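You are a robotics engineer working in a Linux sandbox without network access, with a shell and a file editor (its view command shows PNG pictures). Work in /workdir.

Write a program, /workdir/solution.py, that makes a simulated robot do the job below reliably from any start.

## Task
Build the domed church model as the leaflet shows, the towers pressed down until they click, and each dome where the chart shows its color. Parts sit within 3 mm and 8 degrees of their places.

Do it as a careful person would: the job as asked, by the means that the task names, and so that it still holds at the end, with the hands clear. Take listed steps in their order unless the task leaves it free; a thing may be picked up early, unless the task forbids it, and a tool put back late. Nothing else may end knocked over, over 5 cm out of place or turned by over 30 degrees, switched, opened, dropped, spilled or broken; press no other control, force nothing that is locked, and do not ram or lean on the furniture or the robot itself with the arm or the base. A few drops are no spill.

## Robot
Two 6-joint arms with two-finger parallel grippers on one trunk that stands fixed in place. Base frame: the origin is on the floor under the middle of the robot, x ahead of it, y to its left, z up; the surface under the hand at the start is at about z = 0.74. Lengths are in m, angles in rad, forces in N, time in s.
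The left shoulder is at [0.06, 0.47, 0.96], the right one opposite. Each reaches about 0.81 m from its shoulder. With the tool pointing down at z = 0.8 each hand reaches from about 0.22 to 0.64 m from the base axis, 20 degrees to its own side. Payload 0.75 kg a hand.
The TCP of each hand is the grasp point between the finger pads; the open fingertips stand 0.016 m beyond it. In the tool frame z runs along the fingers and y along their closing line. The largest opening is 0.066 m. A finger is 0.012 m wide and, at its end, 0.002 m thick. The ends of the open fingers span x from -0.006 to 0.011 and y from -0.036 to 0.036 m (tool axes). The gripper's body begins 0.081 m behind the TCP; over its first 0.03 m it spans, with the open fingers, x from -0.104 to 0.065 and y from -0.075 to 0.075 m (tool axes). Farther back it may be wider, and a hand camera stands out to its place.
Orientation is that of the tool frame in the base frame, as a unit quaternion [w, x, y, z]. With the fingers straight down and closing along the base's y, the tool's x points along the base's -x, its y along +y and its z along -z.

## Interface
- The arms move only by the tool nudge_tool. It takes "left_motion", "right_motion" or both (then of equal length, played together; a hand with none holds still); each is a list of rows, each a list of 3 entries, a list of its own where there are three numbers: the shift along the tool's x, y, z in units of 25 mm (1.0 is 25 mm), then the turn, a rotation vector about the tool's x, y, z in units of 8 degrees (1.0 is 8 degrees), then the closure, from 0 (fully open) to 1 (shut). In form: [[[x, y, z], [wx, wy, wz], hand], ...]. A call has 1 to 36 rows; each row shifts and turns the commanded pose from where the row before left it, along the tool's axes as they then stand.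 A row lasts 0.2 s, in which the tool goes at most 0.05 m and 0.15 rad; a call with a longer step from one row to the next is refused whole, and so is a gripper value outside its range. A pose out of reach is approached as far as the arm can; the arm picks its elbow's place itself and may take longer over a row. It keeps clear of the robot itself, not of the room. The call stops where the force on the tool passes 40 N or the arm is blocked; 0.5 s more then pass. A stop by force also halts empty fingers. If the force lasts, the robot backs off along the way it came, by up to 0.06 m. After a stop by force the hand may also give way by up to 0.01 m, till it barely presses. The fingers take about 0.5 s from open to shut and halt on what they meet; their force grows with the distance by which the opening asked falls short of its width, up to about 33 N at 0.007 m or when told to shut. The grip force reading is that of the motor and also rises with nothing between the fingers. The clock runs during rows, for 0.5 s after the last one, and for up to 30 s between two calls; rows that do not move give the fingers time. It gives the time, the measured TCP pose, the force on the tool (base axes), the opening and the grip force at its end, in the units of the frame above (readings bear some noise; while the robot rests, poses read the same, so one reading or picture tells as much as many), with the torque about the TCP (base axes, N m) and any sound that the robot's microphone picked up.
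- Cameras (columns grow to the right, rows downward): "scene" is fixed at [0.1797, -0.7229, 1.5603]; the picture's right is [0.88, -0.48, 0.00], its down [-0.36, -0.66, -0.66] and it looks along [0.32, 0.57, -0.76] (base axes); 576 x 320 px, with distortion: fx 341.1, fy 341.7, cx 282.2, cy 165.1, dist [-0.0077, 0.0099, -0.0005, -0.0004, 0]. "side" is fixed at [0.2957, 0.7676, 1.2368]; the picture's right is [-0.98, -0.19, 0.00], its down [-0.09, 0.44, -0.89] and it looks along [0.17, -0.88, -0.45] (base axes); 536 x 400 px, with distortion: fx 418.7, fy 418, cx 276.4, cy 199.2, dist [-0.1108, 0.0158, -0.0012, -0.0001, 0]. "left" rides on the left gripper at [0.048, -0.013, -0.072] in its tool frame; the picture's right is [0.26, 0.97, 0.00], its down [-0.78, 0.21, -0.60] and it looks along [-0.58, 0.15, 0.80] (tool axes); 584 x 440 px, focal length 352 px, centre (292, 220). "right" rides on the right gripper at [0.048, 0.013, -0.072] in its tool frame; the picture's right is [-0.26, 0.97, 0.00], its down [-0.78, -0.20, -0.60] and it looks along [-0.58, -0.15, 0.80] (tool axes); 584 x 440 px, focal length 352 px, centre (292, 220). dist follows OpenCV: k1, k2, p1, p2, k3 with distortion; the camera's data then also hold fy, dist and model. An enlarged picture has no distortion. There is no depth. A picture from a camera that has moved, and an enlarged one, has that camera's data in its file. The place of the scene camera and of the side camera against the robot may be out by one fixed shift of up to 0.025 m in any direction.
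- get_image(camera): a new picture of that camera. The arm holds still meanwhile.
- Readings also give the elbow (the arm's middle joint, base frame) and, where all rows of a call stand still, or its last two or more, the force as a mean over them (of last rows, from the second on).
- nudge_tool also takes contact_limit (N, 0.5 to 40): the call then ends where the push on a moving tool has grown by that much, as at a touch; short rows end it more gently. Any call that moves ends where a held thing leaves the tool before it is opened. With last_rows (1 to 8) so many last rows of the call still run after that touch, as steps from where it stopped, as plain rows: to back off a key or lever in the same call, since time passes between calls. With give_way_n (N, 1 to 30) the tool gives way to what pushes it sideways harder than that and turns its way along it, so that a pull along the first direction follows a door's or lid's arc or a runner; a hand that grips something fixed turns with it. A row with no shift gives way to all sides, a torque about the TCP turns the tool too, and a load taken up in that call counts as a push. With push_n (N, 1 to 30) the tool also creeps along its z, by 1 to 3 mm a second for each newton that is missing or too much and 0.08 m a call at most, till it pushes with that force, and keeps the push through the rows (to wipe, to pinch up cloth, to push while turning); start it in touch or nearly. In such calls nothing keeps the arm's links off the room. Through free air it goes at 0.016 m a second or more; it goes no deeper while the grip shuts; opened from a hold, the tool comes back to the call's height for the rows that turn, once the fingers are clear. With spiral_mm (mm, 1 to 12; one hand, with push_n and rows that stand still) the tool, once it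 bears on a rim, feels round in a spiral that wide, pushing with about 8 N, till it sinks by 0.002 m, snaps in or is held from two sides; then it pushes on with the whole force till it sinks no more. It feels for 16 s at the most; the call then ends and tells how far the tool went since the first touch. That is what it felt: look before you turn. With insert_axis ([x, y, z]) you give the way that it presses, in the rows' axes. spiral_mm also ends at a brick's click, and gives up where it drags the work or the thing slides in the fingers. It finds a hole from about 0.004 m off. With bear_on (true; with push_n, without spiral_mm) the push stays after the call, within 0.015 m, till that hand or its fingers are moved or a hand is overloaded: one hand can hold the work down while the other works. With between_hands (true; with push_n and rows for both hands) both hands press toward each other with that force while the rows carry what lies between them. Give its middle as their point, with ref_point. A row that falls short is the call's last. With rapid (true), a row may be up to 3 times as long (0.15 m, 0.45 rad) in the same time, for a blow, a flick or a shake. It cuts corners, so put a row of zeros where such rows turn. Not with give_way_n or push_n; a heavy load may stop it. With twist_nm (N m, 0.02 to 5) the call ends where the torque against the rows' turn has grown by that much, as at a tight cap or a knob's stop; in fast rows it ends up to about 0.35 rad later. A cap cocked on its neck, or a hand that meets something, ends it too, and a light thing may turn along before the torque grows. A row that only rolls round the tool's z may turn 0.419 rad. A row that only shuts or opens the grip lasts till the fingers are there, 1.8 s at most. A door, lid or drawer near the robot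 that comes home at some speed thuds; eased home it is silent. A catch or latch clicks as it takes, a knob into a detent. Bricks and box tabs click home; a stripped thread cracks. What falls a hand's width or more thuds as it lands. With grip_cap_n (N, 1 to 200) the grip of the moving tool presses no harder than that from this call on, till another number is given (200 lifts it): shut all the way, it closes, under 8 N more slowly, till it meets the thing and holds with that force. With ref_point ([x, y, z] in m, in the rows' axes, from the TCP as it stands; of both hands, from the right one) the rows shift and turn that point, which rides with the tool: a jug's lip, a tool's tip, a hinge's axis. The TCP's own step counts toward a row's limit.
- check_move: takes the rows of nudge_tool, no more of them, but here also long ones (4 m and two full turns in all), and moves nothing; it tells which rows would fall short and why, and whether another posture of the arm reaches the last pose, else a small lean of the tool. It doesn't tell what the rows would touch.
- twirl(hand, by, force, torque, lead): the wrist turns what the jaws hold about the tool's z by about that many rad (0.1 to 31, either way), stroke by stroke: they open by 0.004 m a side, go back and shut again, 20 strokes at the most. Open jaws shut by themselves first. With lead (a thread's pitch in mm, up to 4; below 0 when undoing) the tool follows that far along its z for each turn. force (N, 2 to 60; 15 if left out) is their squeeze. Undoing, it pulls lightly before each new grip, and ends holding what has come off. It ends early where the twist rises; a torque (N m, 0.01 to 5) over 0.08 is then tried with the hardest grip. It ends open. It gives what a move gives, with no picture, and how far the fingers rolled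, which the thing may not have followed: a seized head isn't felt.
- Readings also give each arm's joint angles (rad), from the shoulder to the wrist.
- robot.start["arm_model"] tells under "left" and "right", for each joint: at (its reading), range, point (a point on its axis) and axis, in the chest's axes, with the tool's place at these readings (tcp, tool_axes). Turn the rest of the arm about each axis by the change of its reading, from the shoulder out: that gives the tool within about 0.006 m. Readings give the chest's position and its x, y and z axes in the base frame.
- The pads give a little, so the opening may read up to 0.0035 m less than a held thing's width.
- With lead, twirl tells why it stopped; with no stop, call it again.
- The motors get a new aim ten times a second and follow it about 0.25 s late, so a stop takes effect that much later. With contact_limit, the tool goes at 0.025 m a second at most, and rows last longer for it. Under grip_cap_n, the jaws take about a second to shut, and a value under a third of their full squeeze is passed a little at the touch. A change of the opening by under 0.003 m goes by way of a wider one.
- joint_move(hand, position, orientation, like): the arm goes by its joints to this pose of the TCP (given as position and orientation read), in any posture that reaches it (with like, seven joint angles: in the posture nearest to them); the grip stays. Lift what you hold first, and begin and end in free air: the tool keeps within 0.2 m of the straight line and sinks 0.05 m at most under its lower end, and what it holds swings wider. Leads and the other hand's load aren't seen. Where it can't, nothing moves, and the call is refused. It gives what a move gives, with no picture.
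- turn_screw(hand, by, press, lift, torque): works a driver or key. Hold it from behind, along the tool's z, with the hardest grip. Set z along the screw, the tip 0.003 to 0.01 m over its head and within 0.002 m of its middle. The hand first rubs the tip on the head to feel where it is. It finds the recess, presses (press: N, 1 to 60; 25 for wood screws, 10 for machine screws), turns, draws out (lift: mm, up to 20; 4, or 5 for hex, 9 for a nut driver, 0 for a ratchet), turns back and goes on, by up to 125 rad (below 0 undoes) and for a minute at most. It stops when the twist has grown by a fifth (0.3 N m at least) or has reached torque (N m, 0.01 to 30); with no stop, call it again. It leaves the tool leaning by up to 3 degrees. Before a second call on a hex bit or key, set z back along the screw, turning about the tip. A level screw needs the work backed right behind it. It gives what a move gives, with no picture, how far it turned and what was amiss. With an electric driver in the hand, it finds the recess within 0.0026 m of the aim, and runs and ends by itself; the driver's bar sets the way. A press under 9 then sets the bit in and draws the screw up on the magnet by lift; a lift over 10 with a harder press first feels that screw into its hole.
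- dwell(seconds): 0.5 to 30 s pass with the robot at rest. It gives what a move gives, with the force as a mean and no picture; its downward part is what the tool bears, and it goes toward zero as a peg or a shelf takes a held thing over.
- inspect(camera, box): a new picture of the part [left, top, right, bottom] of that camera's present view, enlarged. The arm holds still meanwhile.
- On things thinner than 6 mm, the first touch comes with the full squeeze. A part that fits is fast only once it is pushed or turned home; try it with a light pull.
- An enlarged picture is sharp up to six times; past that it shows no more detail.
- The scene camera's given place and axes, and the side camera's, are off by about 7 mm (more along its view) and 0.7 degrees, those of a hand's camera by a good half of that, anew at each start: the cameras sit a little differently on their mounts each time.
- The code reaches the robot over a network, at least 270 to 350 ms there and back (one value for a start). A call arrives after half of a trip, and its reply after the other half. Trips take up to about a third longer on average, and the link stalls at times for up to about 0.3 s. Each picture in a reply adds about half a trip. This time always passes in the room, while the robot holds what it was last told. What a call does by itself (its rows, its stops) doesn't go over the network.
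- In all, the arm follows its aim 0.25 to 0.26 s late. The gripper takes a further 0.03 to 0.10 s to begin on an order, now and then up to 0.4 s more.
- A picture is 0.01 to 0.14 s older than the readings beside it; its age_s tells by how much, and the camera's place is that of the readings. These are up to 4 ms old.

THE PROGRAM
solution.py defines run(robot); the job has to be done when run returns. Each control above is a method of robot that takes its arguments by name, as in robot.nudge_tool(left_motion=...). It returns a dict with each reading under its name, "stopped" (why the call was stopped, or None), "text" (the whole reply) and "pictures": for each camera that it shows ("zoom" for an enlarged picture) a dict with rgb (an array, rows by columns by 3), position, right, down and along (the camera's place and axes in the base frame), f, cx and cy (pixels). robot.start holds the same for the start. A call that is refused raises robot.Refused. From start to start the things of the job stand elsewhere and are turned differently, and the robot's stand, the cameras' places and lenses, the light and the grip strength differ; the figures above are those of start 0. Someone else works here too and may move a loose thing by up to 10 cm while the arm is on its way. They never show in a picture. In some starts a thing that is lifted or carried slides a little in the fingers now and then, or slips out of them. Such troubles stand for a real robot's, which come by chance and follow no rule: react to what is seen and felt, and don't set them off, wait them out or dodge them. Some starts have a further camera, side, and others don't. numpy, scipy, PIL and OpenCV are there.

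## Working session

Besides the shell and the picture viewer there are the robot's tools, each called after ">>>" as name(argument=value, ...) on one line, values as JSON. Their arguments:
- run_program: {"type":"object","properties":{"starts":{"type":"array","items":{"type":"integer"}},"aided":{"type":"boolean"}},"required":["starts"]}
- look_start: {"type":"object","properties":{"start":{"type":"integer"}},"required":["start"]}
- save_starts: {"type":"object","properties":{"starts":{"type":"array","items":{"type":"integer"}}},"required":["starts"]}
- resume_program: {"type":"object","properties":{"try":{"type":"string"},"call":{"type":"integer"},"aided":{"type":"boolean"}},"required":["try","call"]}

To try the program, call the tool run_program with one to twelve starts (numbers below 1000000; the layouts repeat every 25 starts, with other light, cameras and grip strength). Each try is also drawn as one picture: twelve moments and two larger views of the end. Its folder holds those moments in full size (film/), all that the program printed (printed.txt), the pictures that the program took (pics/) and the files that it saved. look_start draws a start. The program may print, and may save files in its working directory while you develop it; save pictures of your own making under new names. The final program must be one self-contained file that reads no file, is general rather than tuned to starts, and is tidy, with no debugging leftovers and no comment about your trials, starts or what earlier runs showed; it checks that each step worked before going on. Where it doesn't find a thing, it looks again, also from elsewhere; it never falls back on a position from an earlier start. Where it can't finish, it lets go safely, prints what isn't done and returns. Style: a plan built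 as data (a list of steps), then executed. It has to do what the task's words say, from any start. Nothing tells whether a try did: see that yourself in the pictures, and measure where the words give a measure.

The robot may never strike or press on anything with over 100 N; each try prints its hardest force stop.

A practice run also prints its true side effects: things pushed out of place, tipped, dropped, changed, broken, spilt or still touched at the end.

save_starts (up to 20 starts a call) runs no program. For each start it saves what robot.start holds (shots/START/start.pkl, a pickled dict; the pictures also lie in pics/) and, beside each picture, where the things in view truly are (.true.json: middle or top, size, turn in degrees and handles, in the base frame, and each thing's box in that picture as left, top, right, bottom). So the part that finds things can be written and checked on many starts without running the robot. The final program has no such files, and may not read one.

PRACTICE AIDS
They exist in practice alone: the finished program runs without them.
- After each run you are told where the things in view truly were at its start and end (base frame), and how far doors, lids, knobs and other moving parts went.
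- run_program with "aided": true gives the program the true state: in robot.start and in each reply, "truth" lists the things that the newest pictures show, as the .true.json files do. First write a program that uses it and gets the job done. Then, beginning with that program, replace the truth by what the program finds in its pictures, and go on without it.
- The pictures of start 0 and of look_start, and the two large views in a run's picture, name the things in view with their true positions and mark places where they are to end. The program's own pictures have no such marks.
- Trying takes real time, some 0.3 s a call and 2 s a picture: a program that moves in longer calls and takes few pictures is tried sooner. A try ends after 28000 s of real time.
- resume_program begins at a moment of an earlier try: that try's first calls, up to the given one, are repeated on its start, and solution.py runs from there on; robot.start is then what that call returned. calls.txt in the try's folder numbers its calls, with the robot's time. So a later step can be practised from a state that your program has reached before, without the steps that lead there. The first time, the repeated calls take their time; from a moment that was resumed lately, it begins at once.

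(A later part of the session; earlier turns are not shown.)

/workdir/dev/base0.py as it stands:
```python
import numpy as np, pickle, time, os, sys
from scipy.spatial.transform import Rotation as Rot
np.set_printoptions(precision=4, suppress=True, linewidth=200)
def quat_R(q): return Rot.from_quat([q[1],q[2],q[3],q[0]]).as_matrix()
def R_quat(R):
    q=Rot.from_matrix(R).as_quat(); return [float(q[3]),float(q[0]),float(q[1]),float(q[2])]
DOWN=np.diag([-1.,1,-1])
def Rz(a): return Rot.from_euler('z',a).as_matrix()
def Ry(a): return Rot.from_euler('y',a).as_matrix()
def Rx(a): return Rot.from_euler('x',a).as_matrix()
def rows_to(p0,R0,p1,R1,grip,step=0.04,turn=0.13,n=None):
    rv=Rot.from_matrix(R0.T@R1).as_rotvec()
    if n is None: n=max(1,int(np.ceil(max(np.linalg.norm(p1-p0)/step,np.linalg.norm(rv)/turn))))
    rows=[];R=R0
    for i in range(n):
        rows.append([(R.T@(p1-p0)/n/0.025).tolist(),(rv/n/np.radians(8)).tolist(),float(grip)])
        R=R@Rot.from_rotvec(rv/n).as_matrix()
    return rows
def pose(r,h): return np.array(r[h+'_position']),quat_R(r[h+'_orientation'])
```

View /workdir/runs/005_start0/film.png

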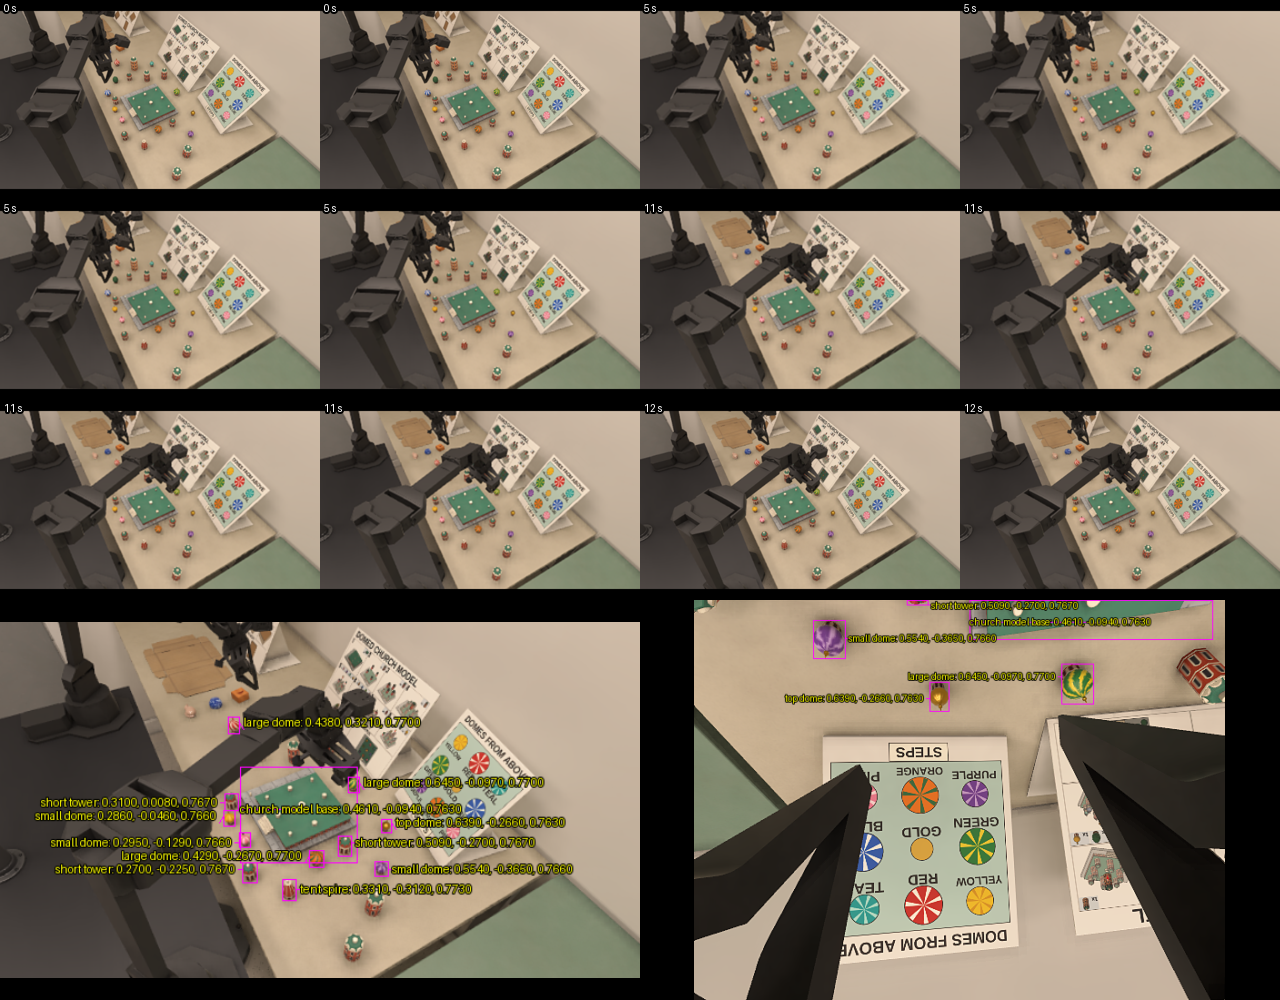

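```bash
cd /workdir; cat > /tmp/lay.py <<'EOF'
import pickle, numpy as np, cv2, sys, json, os
ims=[]
allp=[]
for s in range(25):
    d=pickle.load(open(f'shots/{s}/start.pkl','rb'))
    T={}
    for c in d['pictures']:
        for t in json.load(open(f'shots/{s}/pics/000_{c}.true.json'))['things']:
            T[(t['name'],tuple(t['centre']))]=t
    im=np.full((300,380,3),255,np.uint8)
    P=lambda x,y:(int(190-y*300),int(290-x*300))
    for side,col in((1,(255,200,200)),(-1,(200,200,255))):
        cv2.circle(im,P(0.06,0.47*side),int(0.70*300),col,1)
    for t in T.values():
        x,y,z=t['centre']
        if t['name'].startswith('church'):
            a=np.radians(t['yaw']); R=np.array([[np.cos(a),-np.sin(a)],[np.sin(a),np.cos(a)]])
            pts=[P(*(np.array([x,y])+R@np.array(q)*1)) for q in [(-.1275,-.1165),(.1275,-.1165),(.1275,.1165),(-.1275,.1165)]]
            cv2.polylines(im,[np.array(pts)],True,(0,150,0),1); cv2.line(im,pts[0],pts[1],(0,0,255),2)
        else:
            cv2.circle(im,P(x,y),5,{'s':(0,0,200),'l':(200,0,0),'t':(0,150,200),'m':(0,120,0)}[t['name'][0]] if t['name']!='short tower' else (0,0,0),-1)
            allp.append((x,y,s,t['name']))
    cv2.putText(im,str(s),(5,25),0,0.8,(0,0,0),2); cv2.rectangle(im,(0,0),(379,299),(0,0,0),1)
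    ims.append(im)
    ps=np.array([t['centre'][:2] for t in T.values() if not t['name'].startswith('church')])
    D=np.linalg.norm(ps[:,None]-ps[None],axis=2)+np.eye(len(ps))
    print(s,'min gap',D.min().round(3),'x',ps[:,0].min(),ps[:,0].max(),'y',ps[:,1].min(),ps[:,1].max(),'far',np.minimum(np.linalg.norm(ps-[.06,.47],axis=1),np.linalg.norm(ps-[.06,-.47],axis=1)).max().round(3), d['left_position'],d['right_position'],d['chest position'])
cv2.imwrite('pics/m.png',np.vstack([np.hstack(ims[i:i+5]) for i in range(0,25,5)]))
EOF
python3 /tmp/lay.py
```

```text
0 min gap 0.059 x 0.27 0.645 y -0.365 0.321 far 0.694 [0.3167, 0.1571, 1.0566] [0.2621, -0.1217, 1.0761] [-0.0001, 0.0, 0.9599]
1 min gap 0.058 x 0.339 0.675 y -0.471 0.218 far 0.662 [0.364, 0.2042, 0.993] [0.3219, -0.1444, 1.0351] [-0.0001, -0.0001, 0.9601]
2 min gap 0.059 x 0.289 0.712 y -0.427 0.241 far 0.698 [0.3253, 0.1382, 1.0408] [0.3422, -0.084, 1.002] [-0.0, 0.0003, 0.96]
3 min gap 0.055 x 0.312 0.711 y -0.617 0.14 far 0.713 [0.3403, 0.0928, 1.02] [0.3508, -0.2269, 1.0808] [0.0, -0.0, 0.9601]
4 min gap 0.057 x 0.313 0.677 y -0.322 0.337 far 0.664 [0.4321, 0.2881, 1.0179] [0.2853, -0.0435, 1.0506] [0.0, -0.0001, 0.96]
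5 min gap 0.069 x 0.314 0.655 y -0.42 0.345 far 0.611 [0.3179, 0.1538, 1.0576] [0.2769, -0.08, 1.081] [0.0, -0.0001, 0.96]
6 min gap 0.061 x 0.268 0.639 y -0.535 0.193 far 0.711 [0.3341, 0.1139, 1.0144] [0.3606, -0.2102, 1.0584] [-0.0001, 0.0, 0.9598]
7 min gap 0.066 x 0.322 0.647 y -0.35 0.316 far 0.654 [0.411, 0.3159, 1.0202] [0.2872, -0.026, 1.0499] [0.0, 0.0002, 0.9601]
8 min gap 0.06 x 0.319 0.663 y -0.413 0.433 far 0.641 [0.3912, 0.2969, 1.0187] [0.3492, -0.0423, 0.9586] [0.0, -0.0001, 0.96]
9 min gap 0.064 x 0.301 0.698 y -0.369 0.465 far 0.695 [0.4025, 0.2292, 1.0142] [0.347, -0.0573, 0.9585] [-0.0002, 0.0001, 0.96]
10 min gap 0.06 x 0.31 0.698 y -0.35 0.343 far 0.708 [0.2976, 0.1914, 1.0841] [0.3386, -0.0968, 1.0072] [-0.0, -0.0001, 0.96]
11 min gap 0.063 x 0.271 0.589 y -0.468 0.313 far 0.621 [0.3233, 0.266, 1.0839] [0.2777, -0.0762, 1.0423] [-0.0, 0.0, 0.96]
12 min gap 0.064 x 0.28 0.647 y -0.45 0.302 far 0.73 [0.3693, 0.194, 1.0095] [0.3908, -0.1451, 0.9587] [-0.0, -0.0, 0.9601]
13 min gap 0.068 x 0.281 0.628 y -0.426 0.377 far 0.721 [0.4009, 0.2958, 1.0772] [0.3402, -0.0928, 1.0339] [0.0002, 0.0, 0.9602]
14 min gap 0.061 x 0.302 0.668 y -0.554 0.275 far 0.653 [0.3327, 0.1155, 0.9887] [0.3979, -0.2472, 1.0422] [0.0001, 0.0001, 0.96]
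15 min gap 0.063 x 0.323 0.645 y -0.321 0.465 far 0.663 [0.4151, 0.3445, 0.994] [0.3515, -0.02, 0.9583] [-0.0001, 0.0002, 0.9602]
16 min gap 0.055 x 0.276 0.678 y -0.351 0.355 far 0.702 [0.4136, 0.2163, 0.9856] [0.3317, -0.1172, 0.9869] [0.0001, -0.0001, 0.9601]
17 min gap 0.062 x 0.307 0.63 y -0.475 0.375 far 0.588 [0.397, 0.262, 0.9901] [0.2787, -0.0715, 1.0607] [-0.0, 0.0, 0.96]
18 min gap 0.068 x 0.276 0.601 y -0.421 0.37 far 0.548 [0.3886, 0.3783, 0.9917] [0.2869, -0.0287, 1.0564] [0.0001, -0.0001, 0.9601]
19 min gap 0.061 x 0.299 0.583 y -0.383 0.442 far 0.581 [0.41, 0.2479, 0.9896] [0.3377, -0.1017, 1.0246] [0.0, -0.0001, 0.96]
20 min gap 0.057 x 0.317 0.677 y -0.442 0.249 far 0.652 [0.3378, 0.0997, 0.997] [0.3452, -0.2362, 1.0821] [0.0001, -0.0, 0.9599]
21 min gap 0.07 x 0.323 0.687 y -0.449 0.303 far 0.705 [0.3658, 0.2011, 0.9996] [0.3362, -0.1083, 1.0396] [0.0001, -0.0002, 0.9601]
22 min gap 0.063 x 0.305 0.661 y -0.385 0.437 far 0.669 [0.3538, 0.2222, 0.9905] [0.2811, -0.0646, 1.0485] [0.0001, 0.0001, 0.96]
23 min gap 0.064 x 0.275 0.614 y -0.363 0.401 far 0.647 [0.3749, 0.3108, 1.061] [0.3509, -0.0245, 0.9568] [0.0001, -0.0, 0.9601]
24 min gap 0.064 x 0.317 0.705 y -0.47 0.387 far 0.737 [0.3122, 0.1654, 1.088] [0.3305, -0.1212, 1.0049] [-0.0001, 0.0001, 0.96]
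```

View /workdir/pics/m.png

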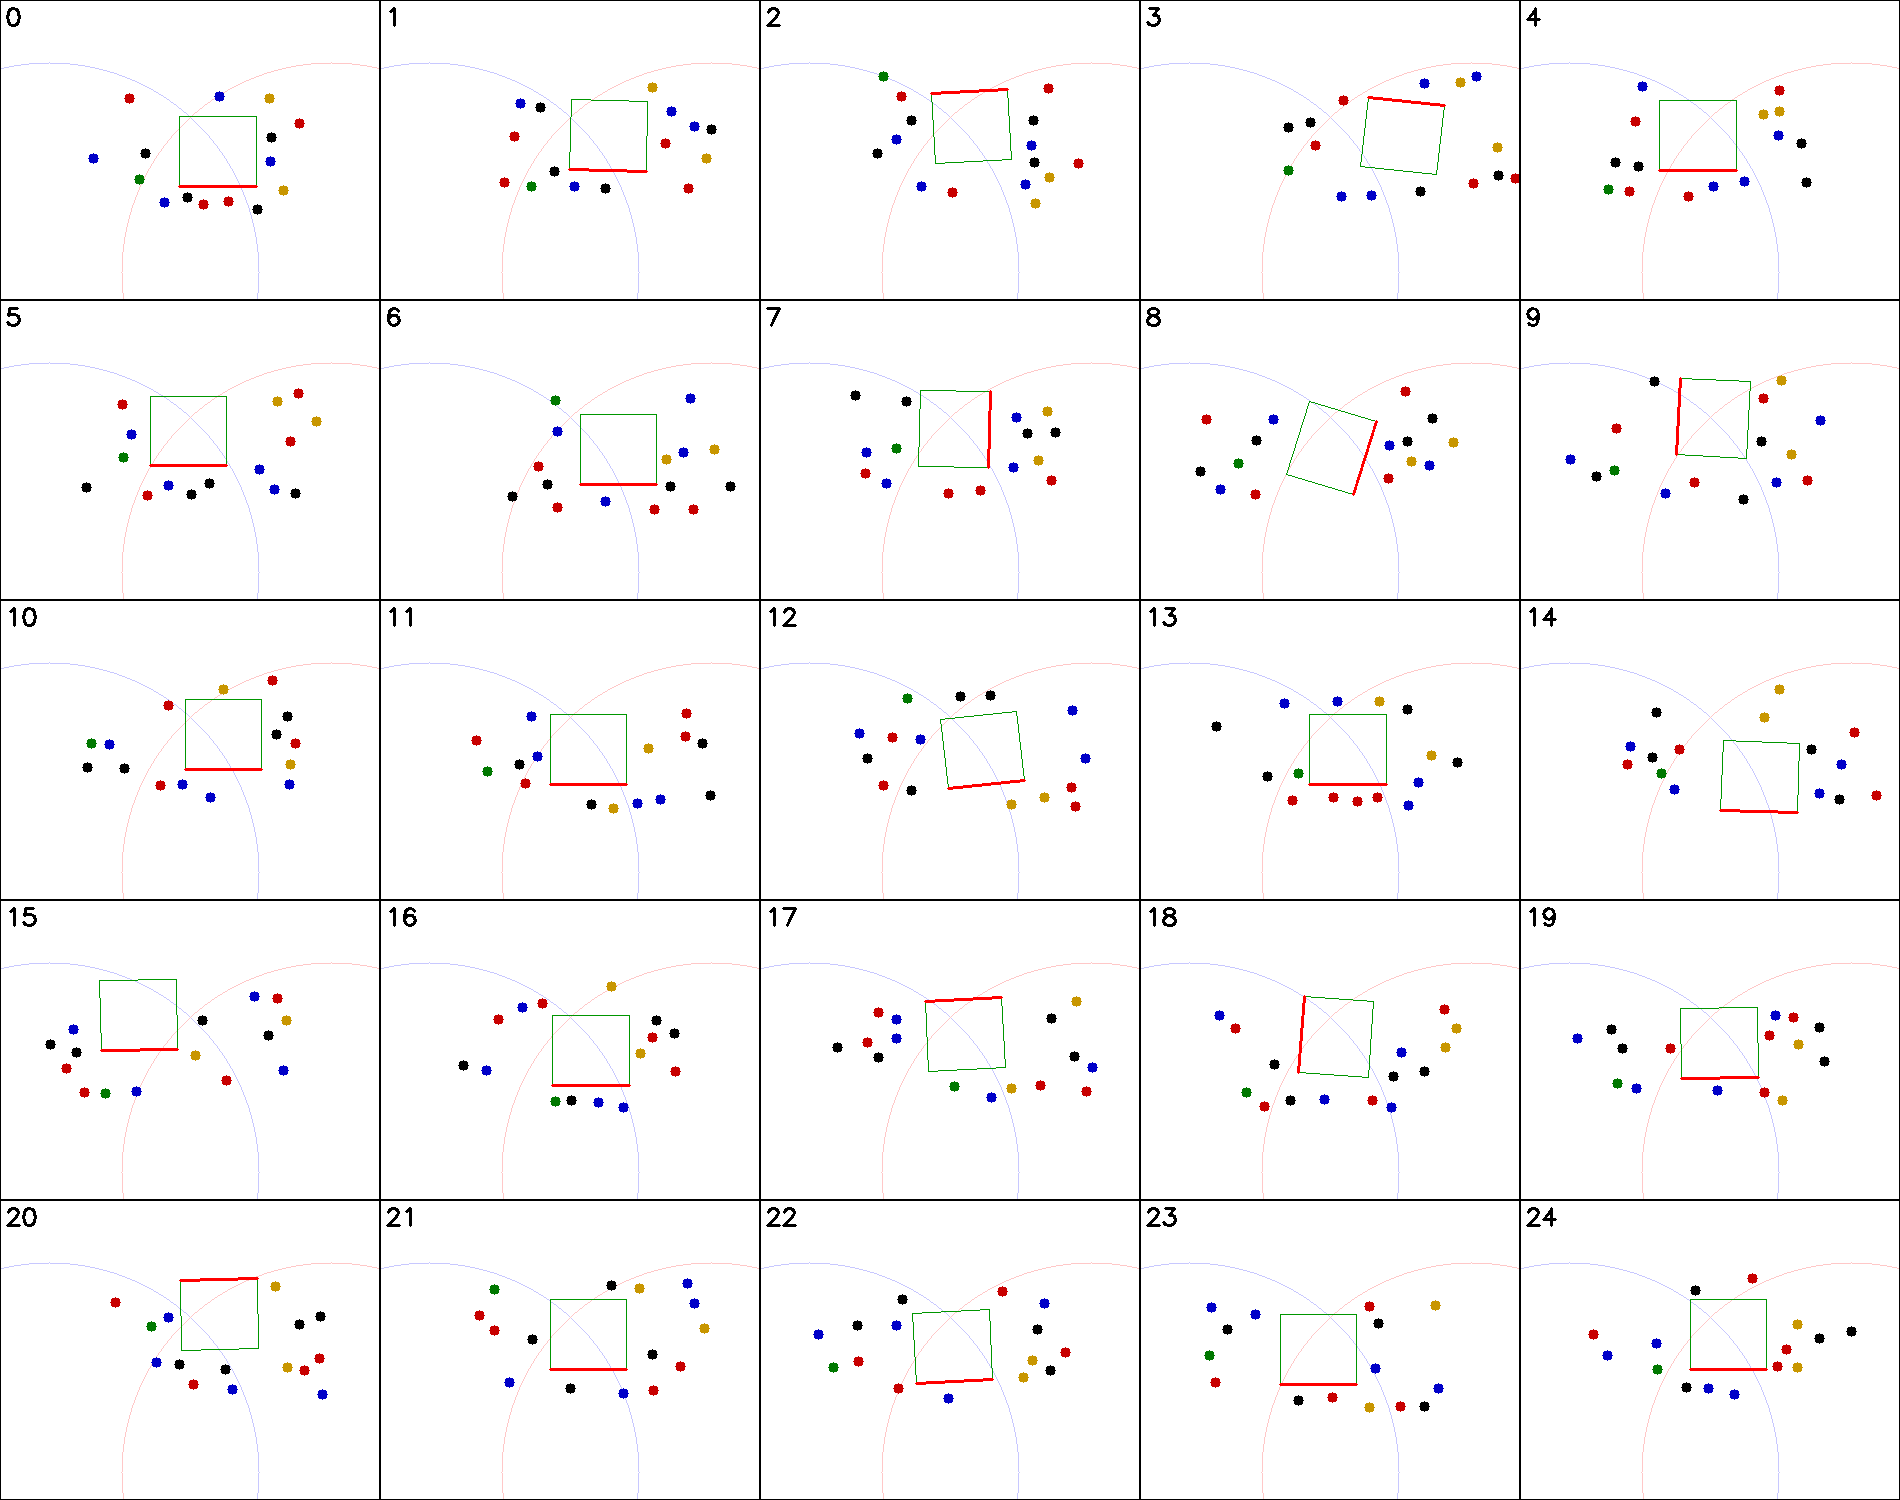

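```bash
cd /workdir; cat >> dev/base0.py <<'EOF'
SH={'left':np.array([0.06,0.47,0.96]),'right':np.array([0.06,-0.47,0.96])}
L1,A1,L2,L3=np.hypot(0.3,0.05955),np.arctan2(0.05955,0.3),0.3,0.1997
def fk(h,q):
    # q: azimuth, shoulder, elbow, roll, pitch, spin
    R=Rz(q[0])@Ry(q[1]); e=SH[h]+R@np.array([0.05955,0,0.3])
    R=R@Ry(q[2]); w=e+R[:,2]*L2
    R=R@Rz(q[3])@Ry(q[4])@Rz(q[5])
    return w+R[:,2]*L3,R
def ik(h,p,R):
    w=p-R[:,2]*L3-SH[h]; az=np.arctan2(w[1],w[0]); r=np.hypot(w[0],w[1]); d=np.hypot(r,w[2])
    c=(d*d-L1*L1-L2*L2)/(2*L1*L2)
    if abs(c)>1: return None
    b=np.arccos(c); a=np.arctan2(r,w[2])-np.arctan2(L2*np.sin(b),L1+L2*c)
    q1=a-A1; q2=b+A1
    M=(Rz(az)@Ry(q1+q2)).T@R
    return np.array([az,q1,q2,np.arctan2(M[1,2],M[0,2]),np.arccos(M[2,2]),np.arctan2(M[2,1],-M[2,0])])
def tool(yaw,lean): return Rz(yaw)@Ry(-lean)@DOWN
class Arm:
    def __init__(s,robot,h):
        s.robot,s.h=robot,h; s.r=robot.start; s.p,s.R=pose(s.r,h); s.g=0
    def go(s,p,R,g=None,n=None,hold=0,step=0.04,**kw):
        if g is not None: s.g=g
        rows=rows_to(s.p,s.R,np.array(p),R,s.g,n=n,step=step)+[[[0,0,0],[0,0,0],s.g]]*hold
        s.r=s.robot.nudge_tool(**{s.h+'_motion':rows},**kw); s.p,s.R=np.array(p),R
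        return s.r
    def path(s,poses,**kw):
        rows=[]
        for p,R in poses:
            rows+=rows_to(s.p,s.R,np.array(p),R,s.g); s.p,s.R=np.array(p),R
        s.r=s.robot.nudge_tool(**{s.h+'_motion':rows},**kw); return s.r
    def meas(s): return pose(s.r,s.h)
    def dq(s): return ik(s.h,*s.meas())-ik(s.h,s.p,s.R)
EOF
cat dev/base0.py > solution.py; cat >> solution.py <<'EOF'
def run(robot):
    np.set_printoptions(precision=1)
    a=Arm(robot,'left'); log=[]
    def show(tag):
        q=ik(a.h,*a.meas()); 
        print(tag,'t',a.r['t'],'dq',a.dq()*1000,'dp',(a.meas()[0]-a.p)*1000,'F',a.r['left_ft_force'])
    p0=np.array([0.45,0.05,0.95]);R0=tool(-0.8,0.3)
    a.go(p0,R0,hold=2); show('arrive')
    print(ik(a.h,*a.meas())*1000,a.r['left_joint angles'])
    a.r=robot.dwell(seconds=2); show('dwell')
    q0=ik('left',p0,R0)
    for d in [2,4,6,8,10,12,14,20,18,16,14,12,10,8,6,4,0]:
        a.go(*fk('left',q0+d*0.001),hold=1); show(f'all {d}')
    for sgn in (1,-1,1):
        a.go(*fk('left',q0+sgn*0.04),hold=1); show('far')
        a.go(*fk('left',q0),hold=1); show('back')
        a.path([fk('left',q0+sgn*d*0.001) for d in [-14,-14,11,11,-8,-8,6,6,-4,-4,2,2,0,0]]); show('dither')
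EOF
```

```text
(no output)
```

>>> run_program(starts=[0], aided=true)

```text
start 0: the program ran to its end; ended at 47 s after 28 calls; force stops 0; side effects: none; picture: runs/007_start0/film.png
truly, at the start (base frame, m): church model base middle [0.461, -0.094, 0.763], turned -90.0 degrees; small dome middle [0.286, -0.046, 0.766], turned 122.0 degrees; small dome middle [0.639, 0.203, 0.766], turned 116.0 degrees; small dome middle [0.554, -0.365, 0.766], turned 155.0 degrees; small dome middle [0.295, -0.129, 0.766], turned 76.0 degrees; large dome middle [0.438, 0.321, 0.77], turned 10.0 degrees; large dome middle [0.645, -0.097, 0.77], turned 43.0 degrees; large dome middle [0.292, 0.085, 0.77], turned 83.0 degrees; large dome middle [0.429, -0.267, 0.77], turned 4.0 degrees; tent spire middle [0.331, -0.312, 0.773], turned -91.0 degrees; top dome middle [0.639, -0.266, 0.763], turned -56.0 degrees; model tree middle [0.37, 0.168, 0.762], turned 149.0 degrees; short tower middle [0.454, 0.15, 0.767], turned 17.0 degrees; short tower middle [0.27, -0.225, 0.767], turned 158.0 degrees; short tower middle [0.31, 0.008, 0.767], turned -88.0 degrees; short tower middle [0.509, -0.27, 0.767], turned 141.0 degrees
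truly, at the end (base frame, m): church model base middle [0.461, -0.094, 0.763], turned -90.0 degrees; small dome middle [0.286, -0.046, 0.766], turned 122.0 degrees; small dome middle [0.639, 0.203, 0.766], turned 116.0 degrees; small dome middle [0.554, -0.365, 0.766], turned 155.0 degrees; small dome middle [0.295, -0.129, 0.766], turned 76.0 degrees; large dome middle [0.438, 0.321, 0.77], turned 10.0 degrees; large dome middle [0.645, -0.097, 0.77], turned 43.0 degrees; large dome middle [0.292, 0.085, 0.77], turned 83.0 degrees; large dome middle [0.429, -0.267, 0.77], turned 4.0 degrees; tent spire middle [0.331, -0.312, 0.773], turned -91.0 degrees; top dome middle [0.639, -0.266, 0.763], turned -56.0 degrees; model tree middle [0.37, 0.168, 0.762], turned 149.0 degrees; short tower middle [0.454, 0.15, 0.767], turned 17.0 degrees; short tower middle [0.27, -0.225, 0.767], turned 158.0 degrees; short tower middle [0.31, 0.008, 0.767], turned -88.0 degrees; short tower middle [0.509, -0.27, 0.767], turned 141.0 degrees
2.7, -1.0]
[-824.4  599.4 1088.3   10.  1167.2  -32.6] [0.824, 0.599, 0.0, 1.091, -0.009, 1.166, 0.031]
dwell t 5.3 dq [  1.3  10.2 -12.3   0.6  12.7  -4.4] dp [ 0.8  0.4 -2.2] F [-2.9, 2.8, 0.5]
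all 2 t 6.6 dq [ 0.2  7.1 -7.4 -0.6 -3.6 -2.3] dp [ 1.6 -1.7 -1.2] F [-1.7, 1.1, 0.2]
all 4 t 7.8 dq [  0.1   6.5 -10.4  -1.6   5.7  -3.4] dp [ 0.7 -1.  -0.4] F [-0.9, 1.3, 0.1]
all 6 t 9.1 dq [ 0.1  4.9 -1.9 -1.9 -1.6 -4.8] dp [ 0.3 -0.7 -2. ] F [1.3, -1.6, 1.2]
all 8 t 10.4 dq [-1.9  2.7 -3.1 -1.9 -3.5 -7.4] dp [-0.1 -2.  -0.3] F [0.0, -0.9, 0.3]
all 10 t 11.6 dq [-1.   0.3 -3.8 -5.5 -0.1 -6. ] dp [-0.5 -1.8  1.2] F [0.3, 0.0, -0.3]
all 12 t 12.9 dq [ 0.4 -1.  -6.3 -7.   4.9 -5.5] dp [-0.4 -1.1  2.5] F [-1.3, 0.3, 0.0]
all 14 t 14.2 dq [-2.3  1.3 -9.1 -1.1 11.6 -6.5] dp [-1.2 -0.9  1.8] F [-0.8, 1.7, 0.7]
all 20 t 15.4 dq [ -4.3  -2.8 -12.4   0.3   2.2  -8. ] dp [ 0.1 -3.6  5.8] F [0.2, -0.1, 1.0]
all 18 t 16.6 dq [-2.5 -0.5 -7.3  2.7  5.5 -7. ] dp [-0.2 -1.2  2.6] F [-0.4, 0.7, 0.7]
all 16 t 17.9 dq [ 0.8  3.1 -8.4  0.6 11.7 -2.6] dp [0.2 0.7 0.6] F [-2.6, 3.1, -0.3]
all 14 t 19.2 dq [ 0.   5.1 -5.7  4.2 11.3 -3.8] dp [-0.1  1.3 -1.5] F [-1.1, 1.8, -0.4]
all 12 t 20.5 dq [  2.    8.2 -10.6  -1.7  15.8   0.4] dp [ 0.1  1.2 -1.8] F [-2.3, 2.6, -0.3]
all 10 t 21.7 dq [-1.7  8.2 -5.4  3.3  8.5 -3.5] dp [-0.6  0.1 -3.2] F [-0.3, 0.1, -0.4]
all 8 t 22.9 dq [-0.  11.  -4.9  2.6  7.6 -3. ] dp [-0.   0.7 -5. ] F [-0.2, -0.1, 0.2]
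all 6 t 24.3 dq [ 2.1 12.  -1.8  0.6  8.   0.3] dp [ 0.1  1.9 -6.6] F [-0.7, 0.1, 0.7]
all 4 t 25.6 dq [ 3.1 15.  -2.9  2.9 12.1  1.2] dp [ 0.4  3.  -8.2] F [0.4, 0.4, -1.2]
all 0 t 26.8 dq [ 3.8 18.8 -0.1  1.   7.8  1.6] dp [  0.5   2.9 -11.2] F [0.7, 0.6, -0.5]
far t 28.3 dq [ 1.  -2.6 -7.6 -3.9 -4.6 -1.6] dp [ 2.  -2.2  4.1] F [-0.4, 0.4, 0.7]
back t 29.8 dq [-1.6 33.6 -4.3  1.4 12.8  1.7] dp [ -1.9   1.1 -18.4] F [0.1, -1.8, -0.9]
dither t 33.5 dq [ 1.5  8.5  5.3 -0.5  2.8 -1.3] dp [-0.7  1.9 -6.9] F [-0.8, 1.6, -1.2]
far t 34.9 dq [-0.9 26.7 -4.7  8.  16.  -4.1] dp [ -0.3   1.6 -15.2] F [0.3, -0.5, -0.9]
back t 36.4 dq [ 3.6 -9.2 -4.6 -6.8 -2.7  4.1] dp [ 1.7 -0.6  7.1] F [-0.4, 0.0, 1.3]
dither t 40.0 dq [-0.7  6.4 -2.3 -1.4  5.5 -1.4] dp [-0.9 -0.  -3.2] F [-1.4, 0.5, -1.4]
far t 41.5 dq [  0.3  -0.5 -20.4  -3.    8.7  -0.3] dp [ 2.2 -2.7  6.7] F [0.3, 1.0, 0.4]
back t 43.0 dq [-1.9 30.7  1.3  1.6  5.6 -0.6] dp [ -1.9   0.9 -18.3] F [1.6, -0.8, -1.3]
dither t 46.7 dq [-1.7 13.6 -9.8  0.5  6.5 -0.3] dp [-0.1 -1.2 -4.7] F [1.8, -1.7, 0.7]
```

```bash
cd /workdir; head -12 $(ls -d runs/* | tail -1)/printed.txt
```

```text
arrive t 2.5 dq [  0.6  10.  -11.7   1.9  14.9  -5.4] dp [ 0.3  0.7 -2.4] F [-2.4, 2.7, -1.0]
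[-824.4  599.4 1088.3   10.  1167.2  -32.6] [0.824, 0.599, 0.0, 1.091, -0.009, 1.166, 0.031]
dwell t 5.3 dq [  1.3  10.2 -12.3   0.6  12.7  -4.4] dp [ 0.8  0.4 -2.2] F [-2.9, 2.8, 0.5]
all 2 t 6.6 dq [ 0.2  7.1 -7.4 -0.6 -3.6 -2.3] dp [ 1.6 -1.7 -1.2] F [-1.7, 1.1, 0.2]
all 4 t 7.8 dq [  0.1   6.5 -10.4  -1.6   5.7  -3.4] dp [ 0.7 -1.  -0.4] F [-0.9, 1.3, 0.1]
all 6 t 9.1 dq [ 0.1  4.9 -1.9 -1.9 -1.6 -4.8] dp [ 0.3 -0.7 -2. ] F [1.3, -1.6, 1.2]
all 8 t 10.4 dq [-1.9  2.7 -3.1 -1.9 -3.5 -7.4] dp [-0.1 -2.  -0.3] F [0.0, -0.9, 0.3]
all 10 t 11.6 dq [-1.   0.3 -3.8 -5.5 -0.1 -6. ] dp [-0.5 -1.8  1.2] F [0.3, 0.0, -0.3]
all 12 t 12.9 dq [ 0.4 -1.  -6.3 -7.   4.9 -5.5] dp [-0.4 -1.1  2.5] F [-1.3, 0.3, 0.0]
all 14 t 14.2 dq [-2.3  1.3 -9.1 -1.1 11.6 -6.5] dp [-1.2 -0.9  1.8] F [-0.8, 1.7, 0.7]
all 20 t 15.4 dq [ -4.3  -2.8 -12.4   0.3   2.2  -8. ] dp [ 0.1 -3.6  5.8] F [0.2, -0.1, 1.0]
all 18 t 16.6 dq [-2.5 -0.5 -7.3  2.7  5.5 -7. ] dp [-0.2 -1.2  2.6] F [-0.4, 0.7, 0.7]
```

```bash
cd /workdir; cat dev/base0.py > solution.py; cat >> solution.py <<'EOF'
def run(robot):
    a=Arm(robot,'left'); log=[]
    def show(tag):
        log.append((tag,a.p.copy(),a.R.copy(),{k:v for k,v in a.r.items() if k not in('text','truth','pictures')}))
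    p0=np.array([0.45,0.05,0.93]);R0=tool(-0.8,0.3)
    rad=np.array([0.68,-0.73,0]); tan=np.array([0.73,0.68,0]); up=np.array([0,0,1.])
    a.go(p0,R0); show('arrive')
    for i in range(6): a.go(p0,R0); show('still')
    for i in range(20): a.go(a.p-up*0.002,R0); show('down')
    for d,nm in((rad,'rad'),(tan,'tan')):
        for sg,n in((1,12),(-1,24),(1,12)):
            for i in range(n): a.go(a.p+sg*d*0.0005,R0); show(nm)
    for i in range(20): a.go(a.p+up*0.002,R0); show('up')
    for i in range(10): a.go(a.p-up*0.004,R0,n=4); show('down4')
    pickle.dump(log,open('log.pkl','wb'))
EOF
cat > dev/plot.py <<'EOF'
import cv2, numpy as np
def plot(series,out='pics/m.png',W=1400,H=230):
    ims=[]
    cols=[(0,0,220),(0,150,0),(220,0,0),(0,160,200),(200,0,200),(150,150,0),(0,0,0)]
    for title,ys in series:
        im=np.full((H,W,3),255,np.uint8); ys=[np.array(y,float) for y in ys]
        lo=min(np.nanmin(y) for y in ys); hi=max(np.nanmax(y) for y in ys)+1e-9
        Y=lambda v:int(H-10-(v-lo)/(hi-lo)*(H-30))
        st=10**np.floor(np.log10((hi-lo)/2)); st*= 1 if (hi-lo)/st<10 else 2
        for v in np.arange(np.ceil(lo/st)*st,hi,st):
            cv2.line(im,(0,Y(v)),(W,Y(v)),(225,225,225) if abs(v)>1e-9 else (150,150,150),1); cv2.putText(im,f'{v:.3g}',(0,Y(v)),0,0.4,(0,0,0))
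        for y,c in zip(ys,cols):
            pts=np.array([(int(40+i*(W-50)/max(1,len(y)-1)),Y(v)) for i,v in enumerate(y) if np.isfinite(v)])
            cv2.polylines(im,[pts],False,c,1,cv2.LINE_AA)
            for p in pts: cv2.circle(im,tuple(map(int,p)),2,c,-1)
        cv2.putText(im,title,(50,12),0,0.5,(0,0,0)); ims.append(im)
    cv2.imwrite(out,np.vstack(ims))
EOF
```

```text
(no output)
```

>>> run_program(starts=[0], aided=true)

```text
start 0: the program ran to its end; ended at 169 s after 153 calls; force stops 0; side effects: none; picture: runs/008_start0/film.png
truly, at the start (base frame, m): church model base middle [0.461, -0.094, 0.763], turned -90.0 degrees; small dome middle [0.286, -0.046, 0.766], turned 122.0 degrees; small dome middle [0.639, 0.203, 0.766], turned 116.0 degrees; small dome middle [0.554, -0.365, 0.766], turned 155.0 degrees; small dome middle [0.295, -0.129, 0.766], turned 76.0 degrees; large dome middle [0.438, 0.321, 0.77], turned 10.0 degrees; large dome middle [0.645, -0.097, 0.77], turned 43.0 degrees; large dome middle [0.292, 0.085, 0.77], turned 83.0 degrees; large dome middle [0.429, -0.267, 0.77], turned 4.0 degrees; tent spire middle [0.331, -0.312, 0.773], turned -91.0 degrees; top dome middle [0.639, -0.266, 0.763], turned -56.0 degrees; model tree middle [0.37, 0.168, 0.762], turned 149.0 degrees; short tower middle [0.454, 0.15, 0.767], turned 17.0 degrees; short tower middle [0.27, -0.225, 0.767], turned 158.0 degrees; short tower middle [0.31, 0.008, 0.767], turned -88.0 degrees; short tower middle [0.509, -0.27, 0.767], turned 141.0 degrees
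truly, at the end (base frame, m): church model base middle [0.461, -0.094, 0.763], turned -90.0 degrees; small dome middle [0.286, -0.046, 0.766], turned 122.0 degrees; small dome middle [0.639, 0.203, 0.766], turned 116.0 degrees; small dome middle [0.554, -0.365, 0.766], turned 155.0 degrees; small dome middle [0.295, -0.129, 0.766], turned 76.0 degrees; large dome middle [0.438, 0.321, 0.77], turned 10.0 degrees; large dome middle [0.645, -0.097, 0.77], turned 43.0 degrees; large dome middle [0.292, 0.085, 0.77], turned 83.0 degrees; large dome middle [0.429, -0.267, 0.77], turned 4.0 degrees; tent spire middle [0.331, -0.312, 0.773], turned -91.0 degrees; top dome middle [0.639, -0.266, 0.763], turned -56.0 degrees; model tree middle [0.37, 0.168, 0.762], turned 149.0 degrees; short tower middle [0.454, 0.15, 0.767], turned 17.0 degrees; short tower middle [0.27, -0.225, 0.767], turned 158.0 degrees; short tower middle [0.31, 0.008, 0.767], turned -88.0 degrees; short tower middle [0.509, -0.27, 0.767], turned 141.0 degrees
```

```bash
cd /workdir; cat > /tmp/a.py <<'EOF'
import sys; sys.path.insert(0,'dev')
from base0 import *; from plot import plot
import glob
log=pickle.load(open(sorted(glob.glob('runs/*/log.pkl'))[-1],'rb'))
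rad=np.array([0.68,-0.73,0]); tan=np.array([0.73,0.68,0]); up=np.array([0,0,1.])
p0=log[0][1]
C=np.array([l[1]-p0 for l in log])*1000; M=np.array([pose(l[3],'left')[0]-p0 for l in log])*1000
dq=np.array([ik('left',*pose(l[3],'left'))-ik('left',l[1],l[2]) for l in log])*1000
F=np.array([l[3]['left_ft_force'] for l in log])
plot([('rad',[C@rad,M@rad]),('tan',[C@tan,M@tan]),('z',[C@up,M@up]),('dq r=az g=sh b=el y=roll m=pitch c=spin',list(dq.T)),('F rad tan z',[F@rad,F@tan,F@up])],H=200)
EOF
python3 /tmp/a.py
```

```text
(no output)
```

View /workdir/pics/m.png

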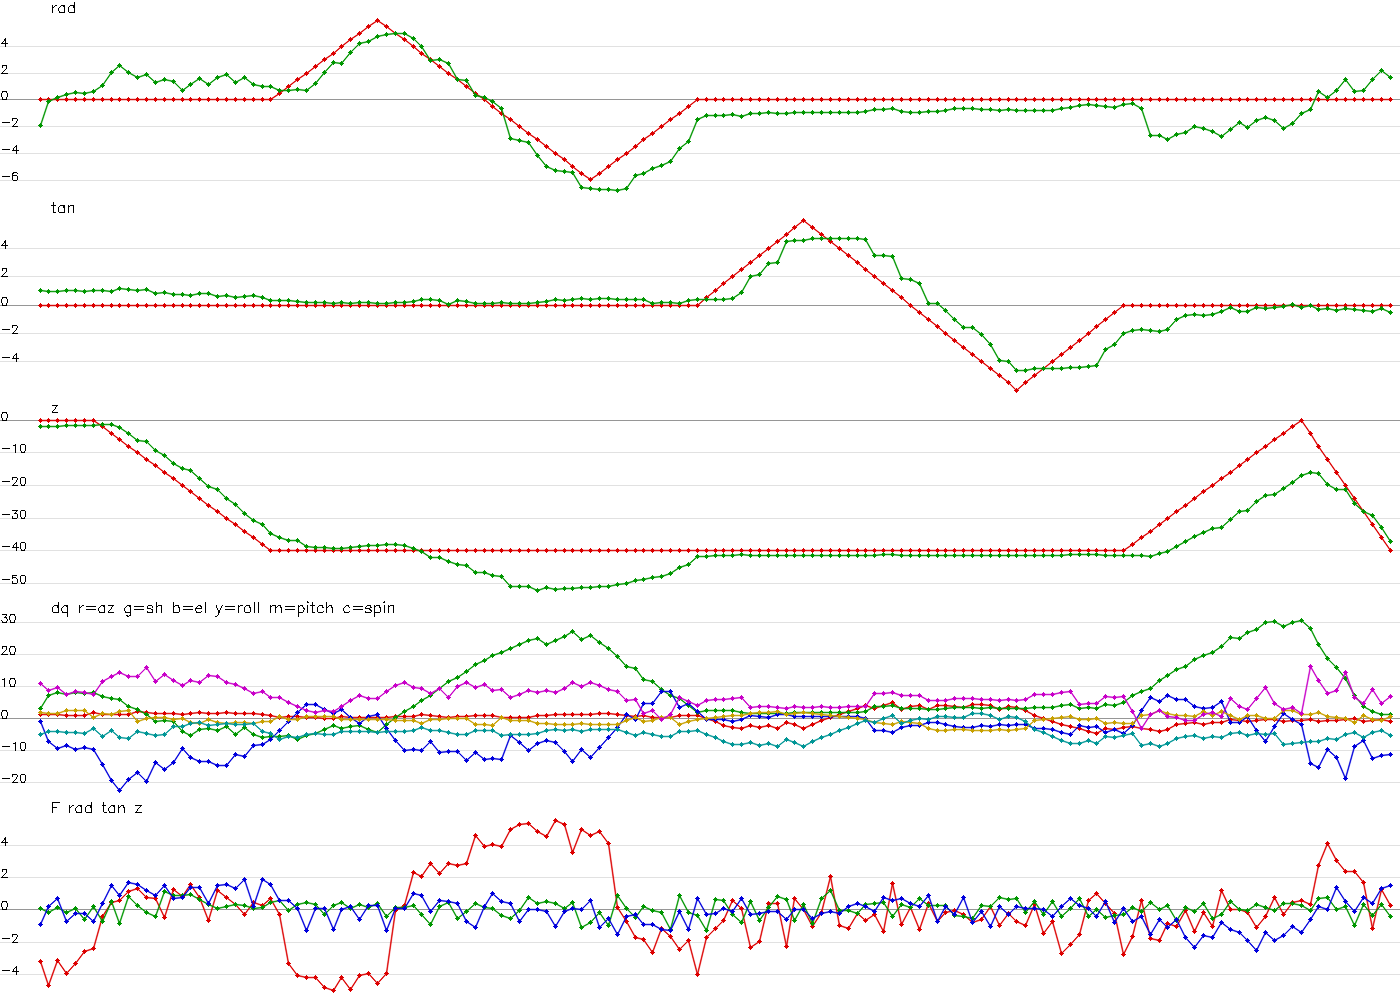

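```bash
cd /workdir; cat >> dev/base0.py <<'EOF'
def cam_in_tool(r,h):
    p,R=pose(r,h); c=r['pictures'][h]
    return R.T@(np.array(c['position'])-p), R.T@np.array([c['right'],c['down'],c['along']]).T
def slim(r): return {k:v for k,v in r.items() if k not in('text',)}
def jpath(a,p,R,n=None):
    "move by a straight line in joint space"
    q0=ik(a.h,a.p,a.R); q1=ik(a.h,p,R)
    q1[5]=(q1[5]+np.pi)%(2*np.pi)-np.pi
    n=int(max(np.linalg.norm(p-a.p)/0.03,np.abs(q1-q0).max()/0.08,np.linalg.norm(Rot.from_matrix(R@a.R.T).as_rotvec())/0.1))+1
    P=[fk(a.h,q0+(q1-q0)*(i+1)/n) for i in range(n)]
    rows=[]
    for pp,RR in P:
        rows+=rows_to(a.p,a.R,pp,RR,a.g); a.p,a.R=pp,RR
    rows+=[[[0,0,0],[0,0,0],a.g]]*2
    for i in range(0,len(rows),36): a.r=a.robot.nudge_tool(**{a.h+'_motion':rows[i:i+36]})
    return a.r
EOF
cat dev/base0.py > solution.py; cat >> solution.py <<'EOF'
def run(robot):
    rng=np.random.default_rng(1)
    arms={h:Arm(robot,h) for h in SH}; log=[]
    B=np.array([t for t in robot.start['truth'] if t['name'].startswith('church')][0]['centre'])
    park={h:(np.array([0.3,0.5*s,1.05]),tool(0,0)) for h,s in(('left',1),('right',-1))}
    for h in arms: jpath(arms[h],*park[h])
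    for h,a in arms.items():
        ct,cR=cam_in_tool(robot.start,h)
        n=0
        while n<40:
            p=np.array([rng.uniform(0.25,0.56),rng.uniform(-0.45,0.45),rng.uniform(0.91,1.08)])
            az=np.arctan2(p[1]-SH[h][1],p[0]-SH[h][0])
            R=Rz(az)@Ry(-rng.uniform(-0.2,0.55))@Rx(rng.uniform(-0.25,0.25))@Rz(rng.uniform(-2.2,2.2))@DOWN
            q=ik(h,p,R)
            if q is None or q[2]<0.5 or q[2]>2.0: continue
            v=(R@cR).T@(B-(p+R@ct))
            if v[2]<0.1 or abs(v[0]/v[2])>0.15 or not -0.35<v[1]/v[2]<0.3 or v[2]>0.5: continue
            n+=1
            if n%3==0:
                jpath(a,p+np.array([0,0,0.03]),R) if ik(h,p+np.array([0,0,0.03]),R) is not None else None
            jpath(a,p,R)
            r=robot.get_image(camera=h)
            log.append((h,a.p.copy(),a.R.copy(),slim(a.r),slim(r)))
        jpath(a,*park[h])
    pickle.dump((slim(robot.start),log),open('log.pkl','wb'))
    print(list(r))
EOF
```

```text
(no output)
```

>>> run_program(starts=[0,5], aided=true)

```text
start 0: the program ran to its end; ended at 523 s after 199 calls; force stops 0; side effects: none; picture: runs/009_start0/film.png
truly, at the start (base frame, m): church model base middle [0.461, -0.094, 0.763], turned -90.0 degrees; small dome middle [0.286, -0.046, 0.766], turned 122.0 degrees; small dome middle [0.639, 0.203, 0.766], turned 116.0 degrees; small dome middle [0.554, -0.365, 0.766], turned 155.0 degrees; small dome middle [0.295, -0.129, 0.766], turned 76.0 degrees; large dome middle [0.438, 0.321, 0.77], turned 10.0 degrees; large dome middle [0.645, -0.097, 0.77], turned 43.0 degrees; large dome middle [0.292, 0.085, 0.77], turned 83.0 degrees; large dome middle [0.429, -0.267, 0.77], turned 4.0 degrees; tent spire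 middle [0.331, -0.312, 0.773], turned -91.0 degrees; top dome middle [0.639, -0.266, 0.763], turned -56.0 degrees; model tree middle [0.37, 0.168, 0.762], turned 149.0 degrees; short tower middle [0.454, 0.15, 0.767], turned 17.0 degrees; short tower middle [0.27, -0.225, 0.767], turned 158.0 degrees; short tower middle [0.31, 0.008, 0.767], turned -88.0 degrees; short tower middle [0.509, -0.27, 0.767], turned 141.0 degrees
truly, at the end (base frame, m): church model base middle [0.461, -0.094, 0.763], turned -90.0 degrees; small dome middle [0.286, -0.046, 0.766], turned 122.0 degrees; small dome middle [0.639, 0.203, 0.766], turned 116.0 degrees; small dome middle [0.554, -0.365, 0.766], turned 155.0 degrees; small dome middle [0.295, -0.129, 0.766], turned 76.0 degrees; large dome middle [0.438, 0.321, 0.77], turned 10.0 degrees; large dome middle [0.645, -0.097, 0.77], turned 43.0 degrees; large dome middle [0.292, 0.085, 0.77], turned 83.0 degrees; large dome middle [0.429, -0.267, 0.77], turned 4.0 degrees; tent spire middle [0.331, -0.312, 0.773], turned -91.0 degrees; top dome middle [0.639, -0.266, 0.763], turned -56.0 degrees; model tree middle [0.37, 0.168, 0.762], turned 149.0 degrees; short tower middle [0.454, 0.15, 0.767], turned 17.0 degrees; short tower middle [0.27, -0.225, 0.767], turned 158.0 degrees; short tower middle [0.31, 0.008, 0.767], turned -88.0 degrees; short tower middle [0.509, -0.27, 0.767], turned 141.0 degrees
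['stopped', 'text', 'taken', 'truth', 'pictures']

start 5: the program ran to its end; ended at 472 s after 194 calls; force stops 0; side effects: none; picture: runs/009_start5/film.png
truly, at the start (base frame, m): church model base middle [0.53, 0.005, 0.763], turned -90.0 degrees; small dome middle [0.655, -0.361, 0.766], turned -74.0 degrees; small dome middle [0.314, 0.141, 0.766], turned 130.0 degrees; small dome middle [0.494, -0.334, 0.766], turned 87.0 degrees; small dome middle [0.619, 0.224, 0.766], turned -112.0 degrees; large dome middle [0.349, 0.073, 0.77], turned -154.0 degrees; large dome middle [0.403, -0.232, 0.77], turned -123.0 degrees; large dome middle [0.517, 0.194, 0.77], turned -114.0 degrees; large dome middle [0.335, -0.282, 0.77], turned 107.0 degrees; tent spire middle [0.628, -0.293, 0.773], turned -116.0 degrees; top dome middle [0.562, -0.42, 0.763], turned 49.0 degrees; model tree middle [0.441, 0.222, 0.762], turned -86.0 degrees; short tower middle [0.343, 0.345, 0.767], turned 15.0 degrees; short tower middle [0.355, -0.065, 0.767], turned 103.0 degrees; short tower middle [0.319, -0.006, 0.767], turned 100.0 degrees; short tower middle [0.321, -0.35, 0.767], turned -173.0 degrees
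truly, at the end (base frame, m): church model base middle [0.53, 0.005, 0.763], turned -90.0 degrees; small dome middle [0.655, -0.361, 0.766], turned -74.0 degrees; small dome middle [0.314, 0.141, 0.766], turned 130.0 degrees; small dome middle [0.494, -0.334, 0.766], turned 87.0 degrees; small dome middle [0.619, 0.224, 0.766], turned -112.0 degrees; large dome middle [0.349, 0.073, 0.77], turned -154.0 degrees; large dome middle [0.403, -0.232, 0.77], turned -123.0 degrees; large dome middle [0.517, 0.194, 0.77], turned -114.0 degrees; large dome middle [0.335, -0.282, 0.77], turned 107.0 degrees; tent spire middle [0.628, -0.293, 0.773], turned -116.0 degrees; top dome middle [0.562, -0.42, 0.763], turned 49.0 degrees; model tree middle [0.441, 0.222, 0.762], turned -86.0 degrees; short tower middle [0.343, 0.345, 0.767], turned 15.0 degrees; short tower middle [0.355, -0.065, 0.767], turned 103.0 degrees; short tower middle [0.319, -0.006, 0.767], turned 100.0 degrees; short tower middle [0.321, -0.35, 0.767], turned -173.0 degrees
['stopped', 'text', 'taken', 'truth', 'pictures']
```

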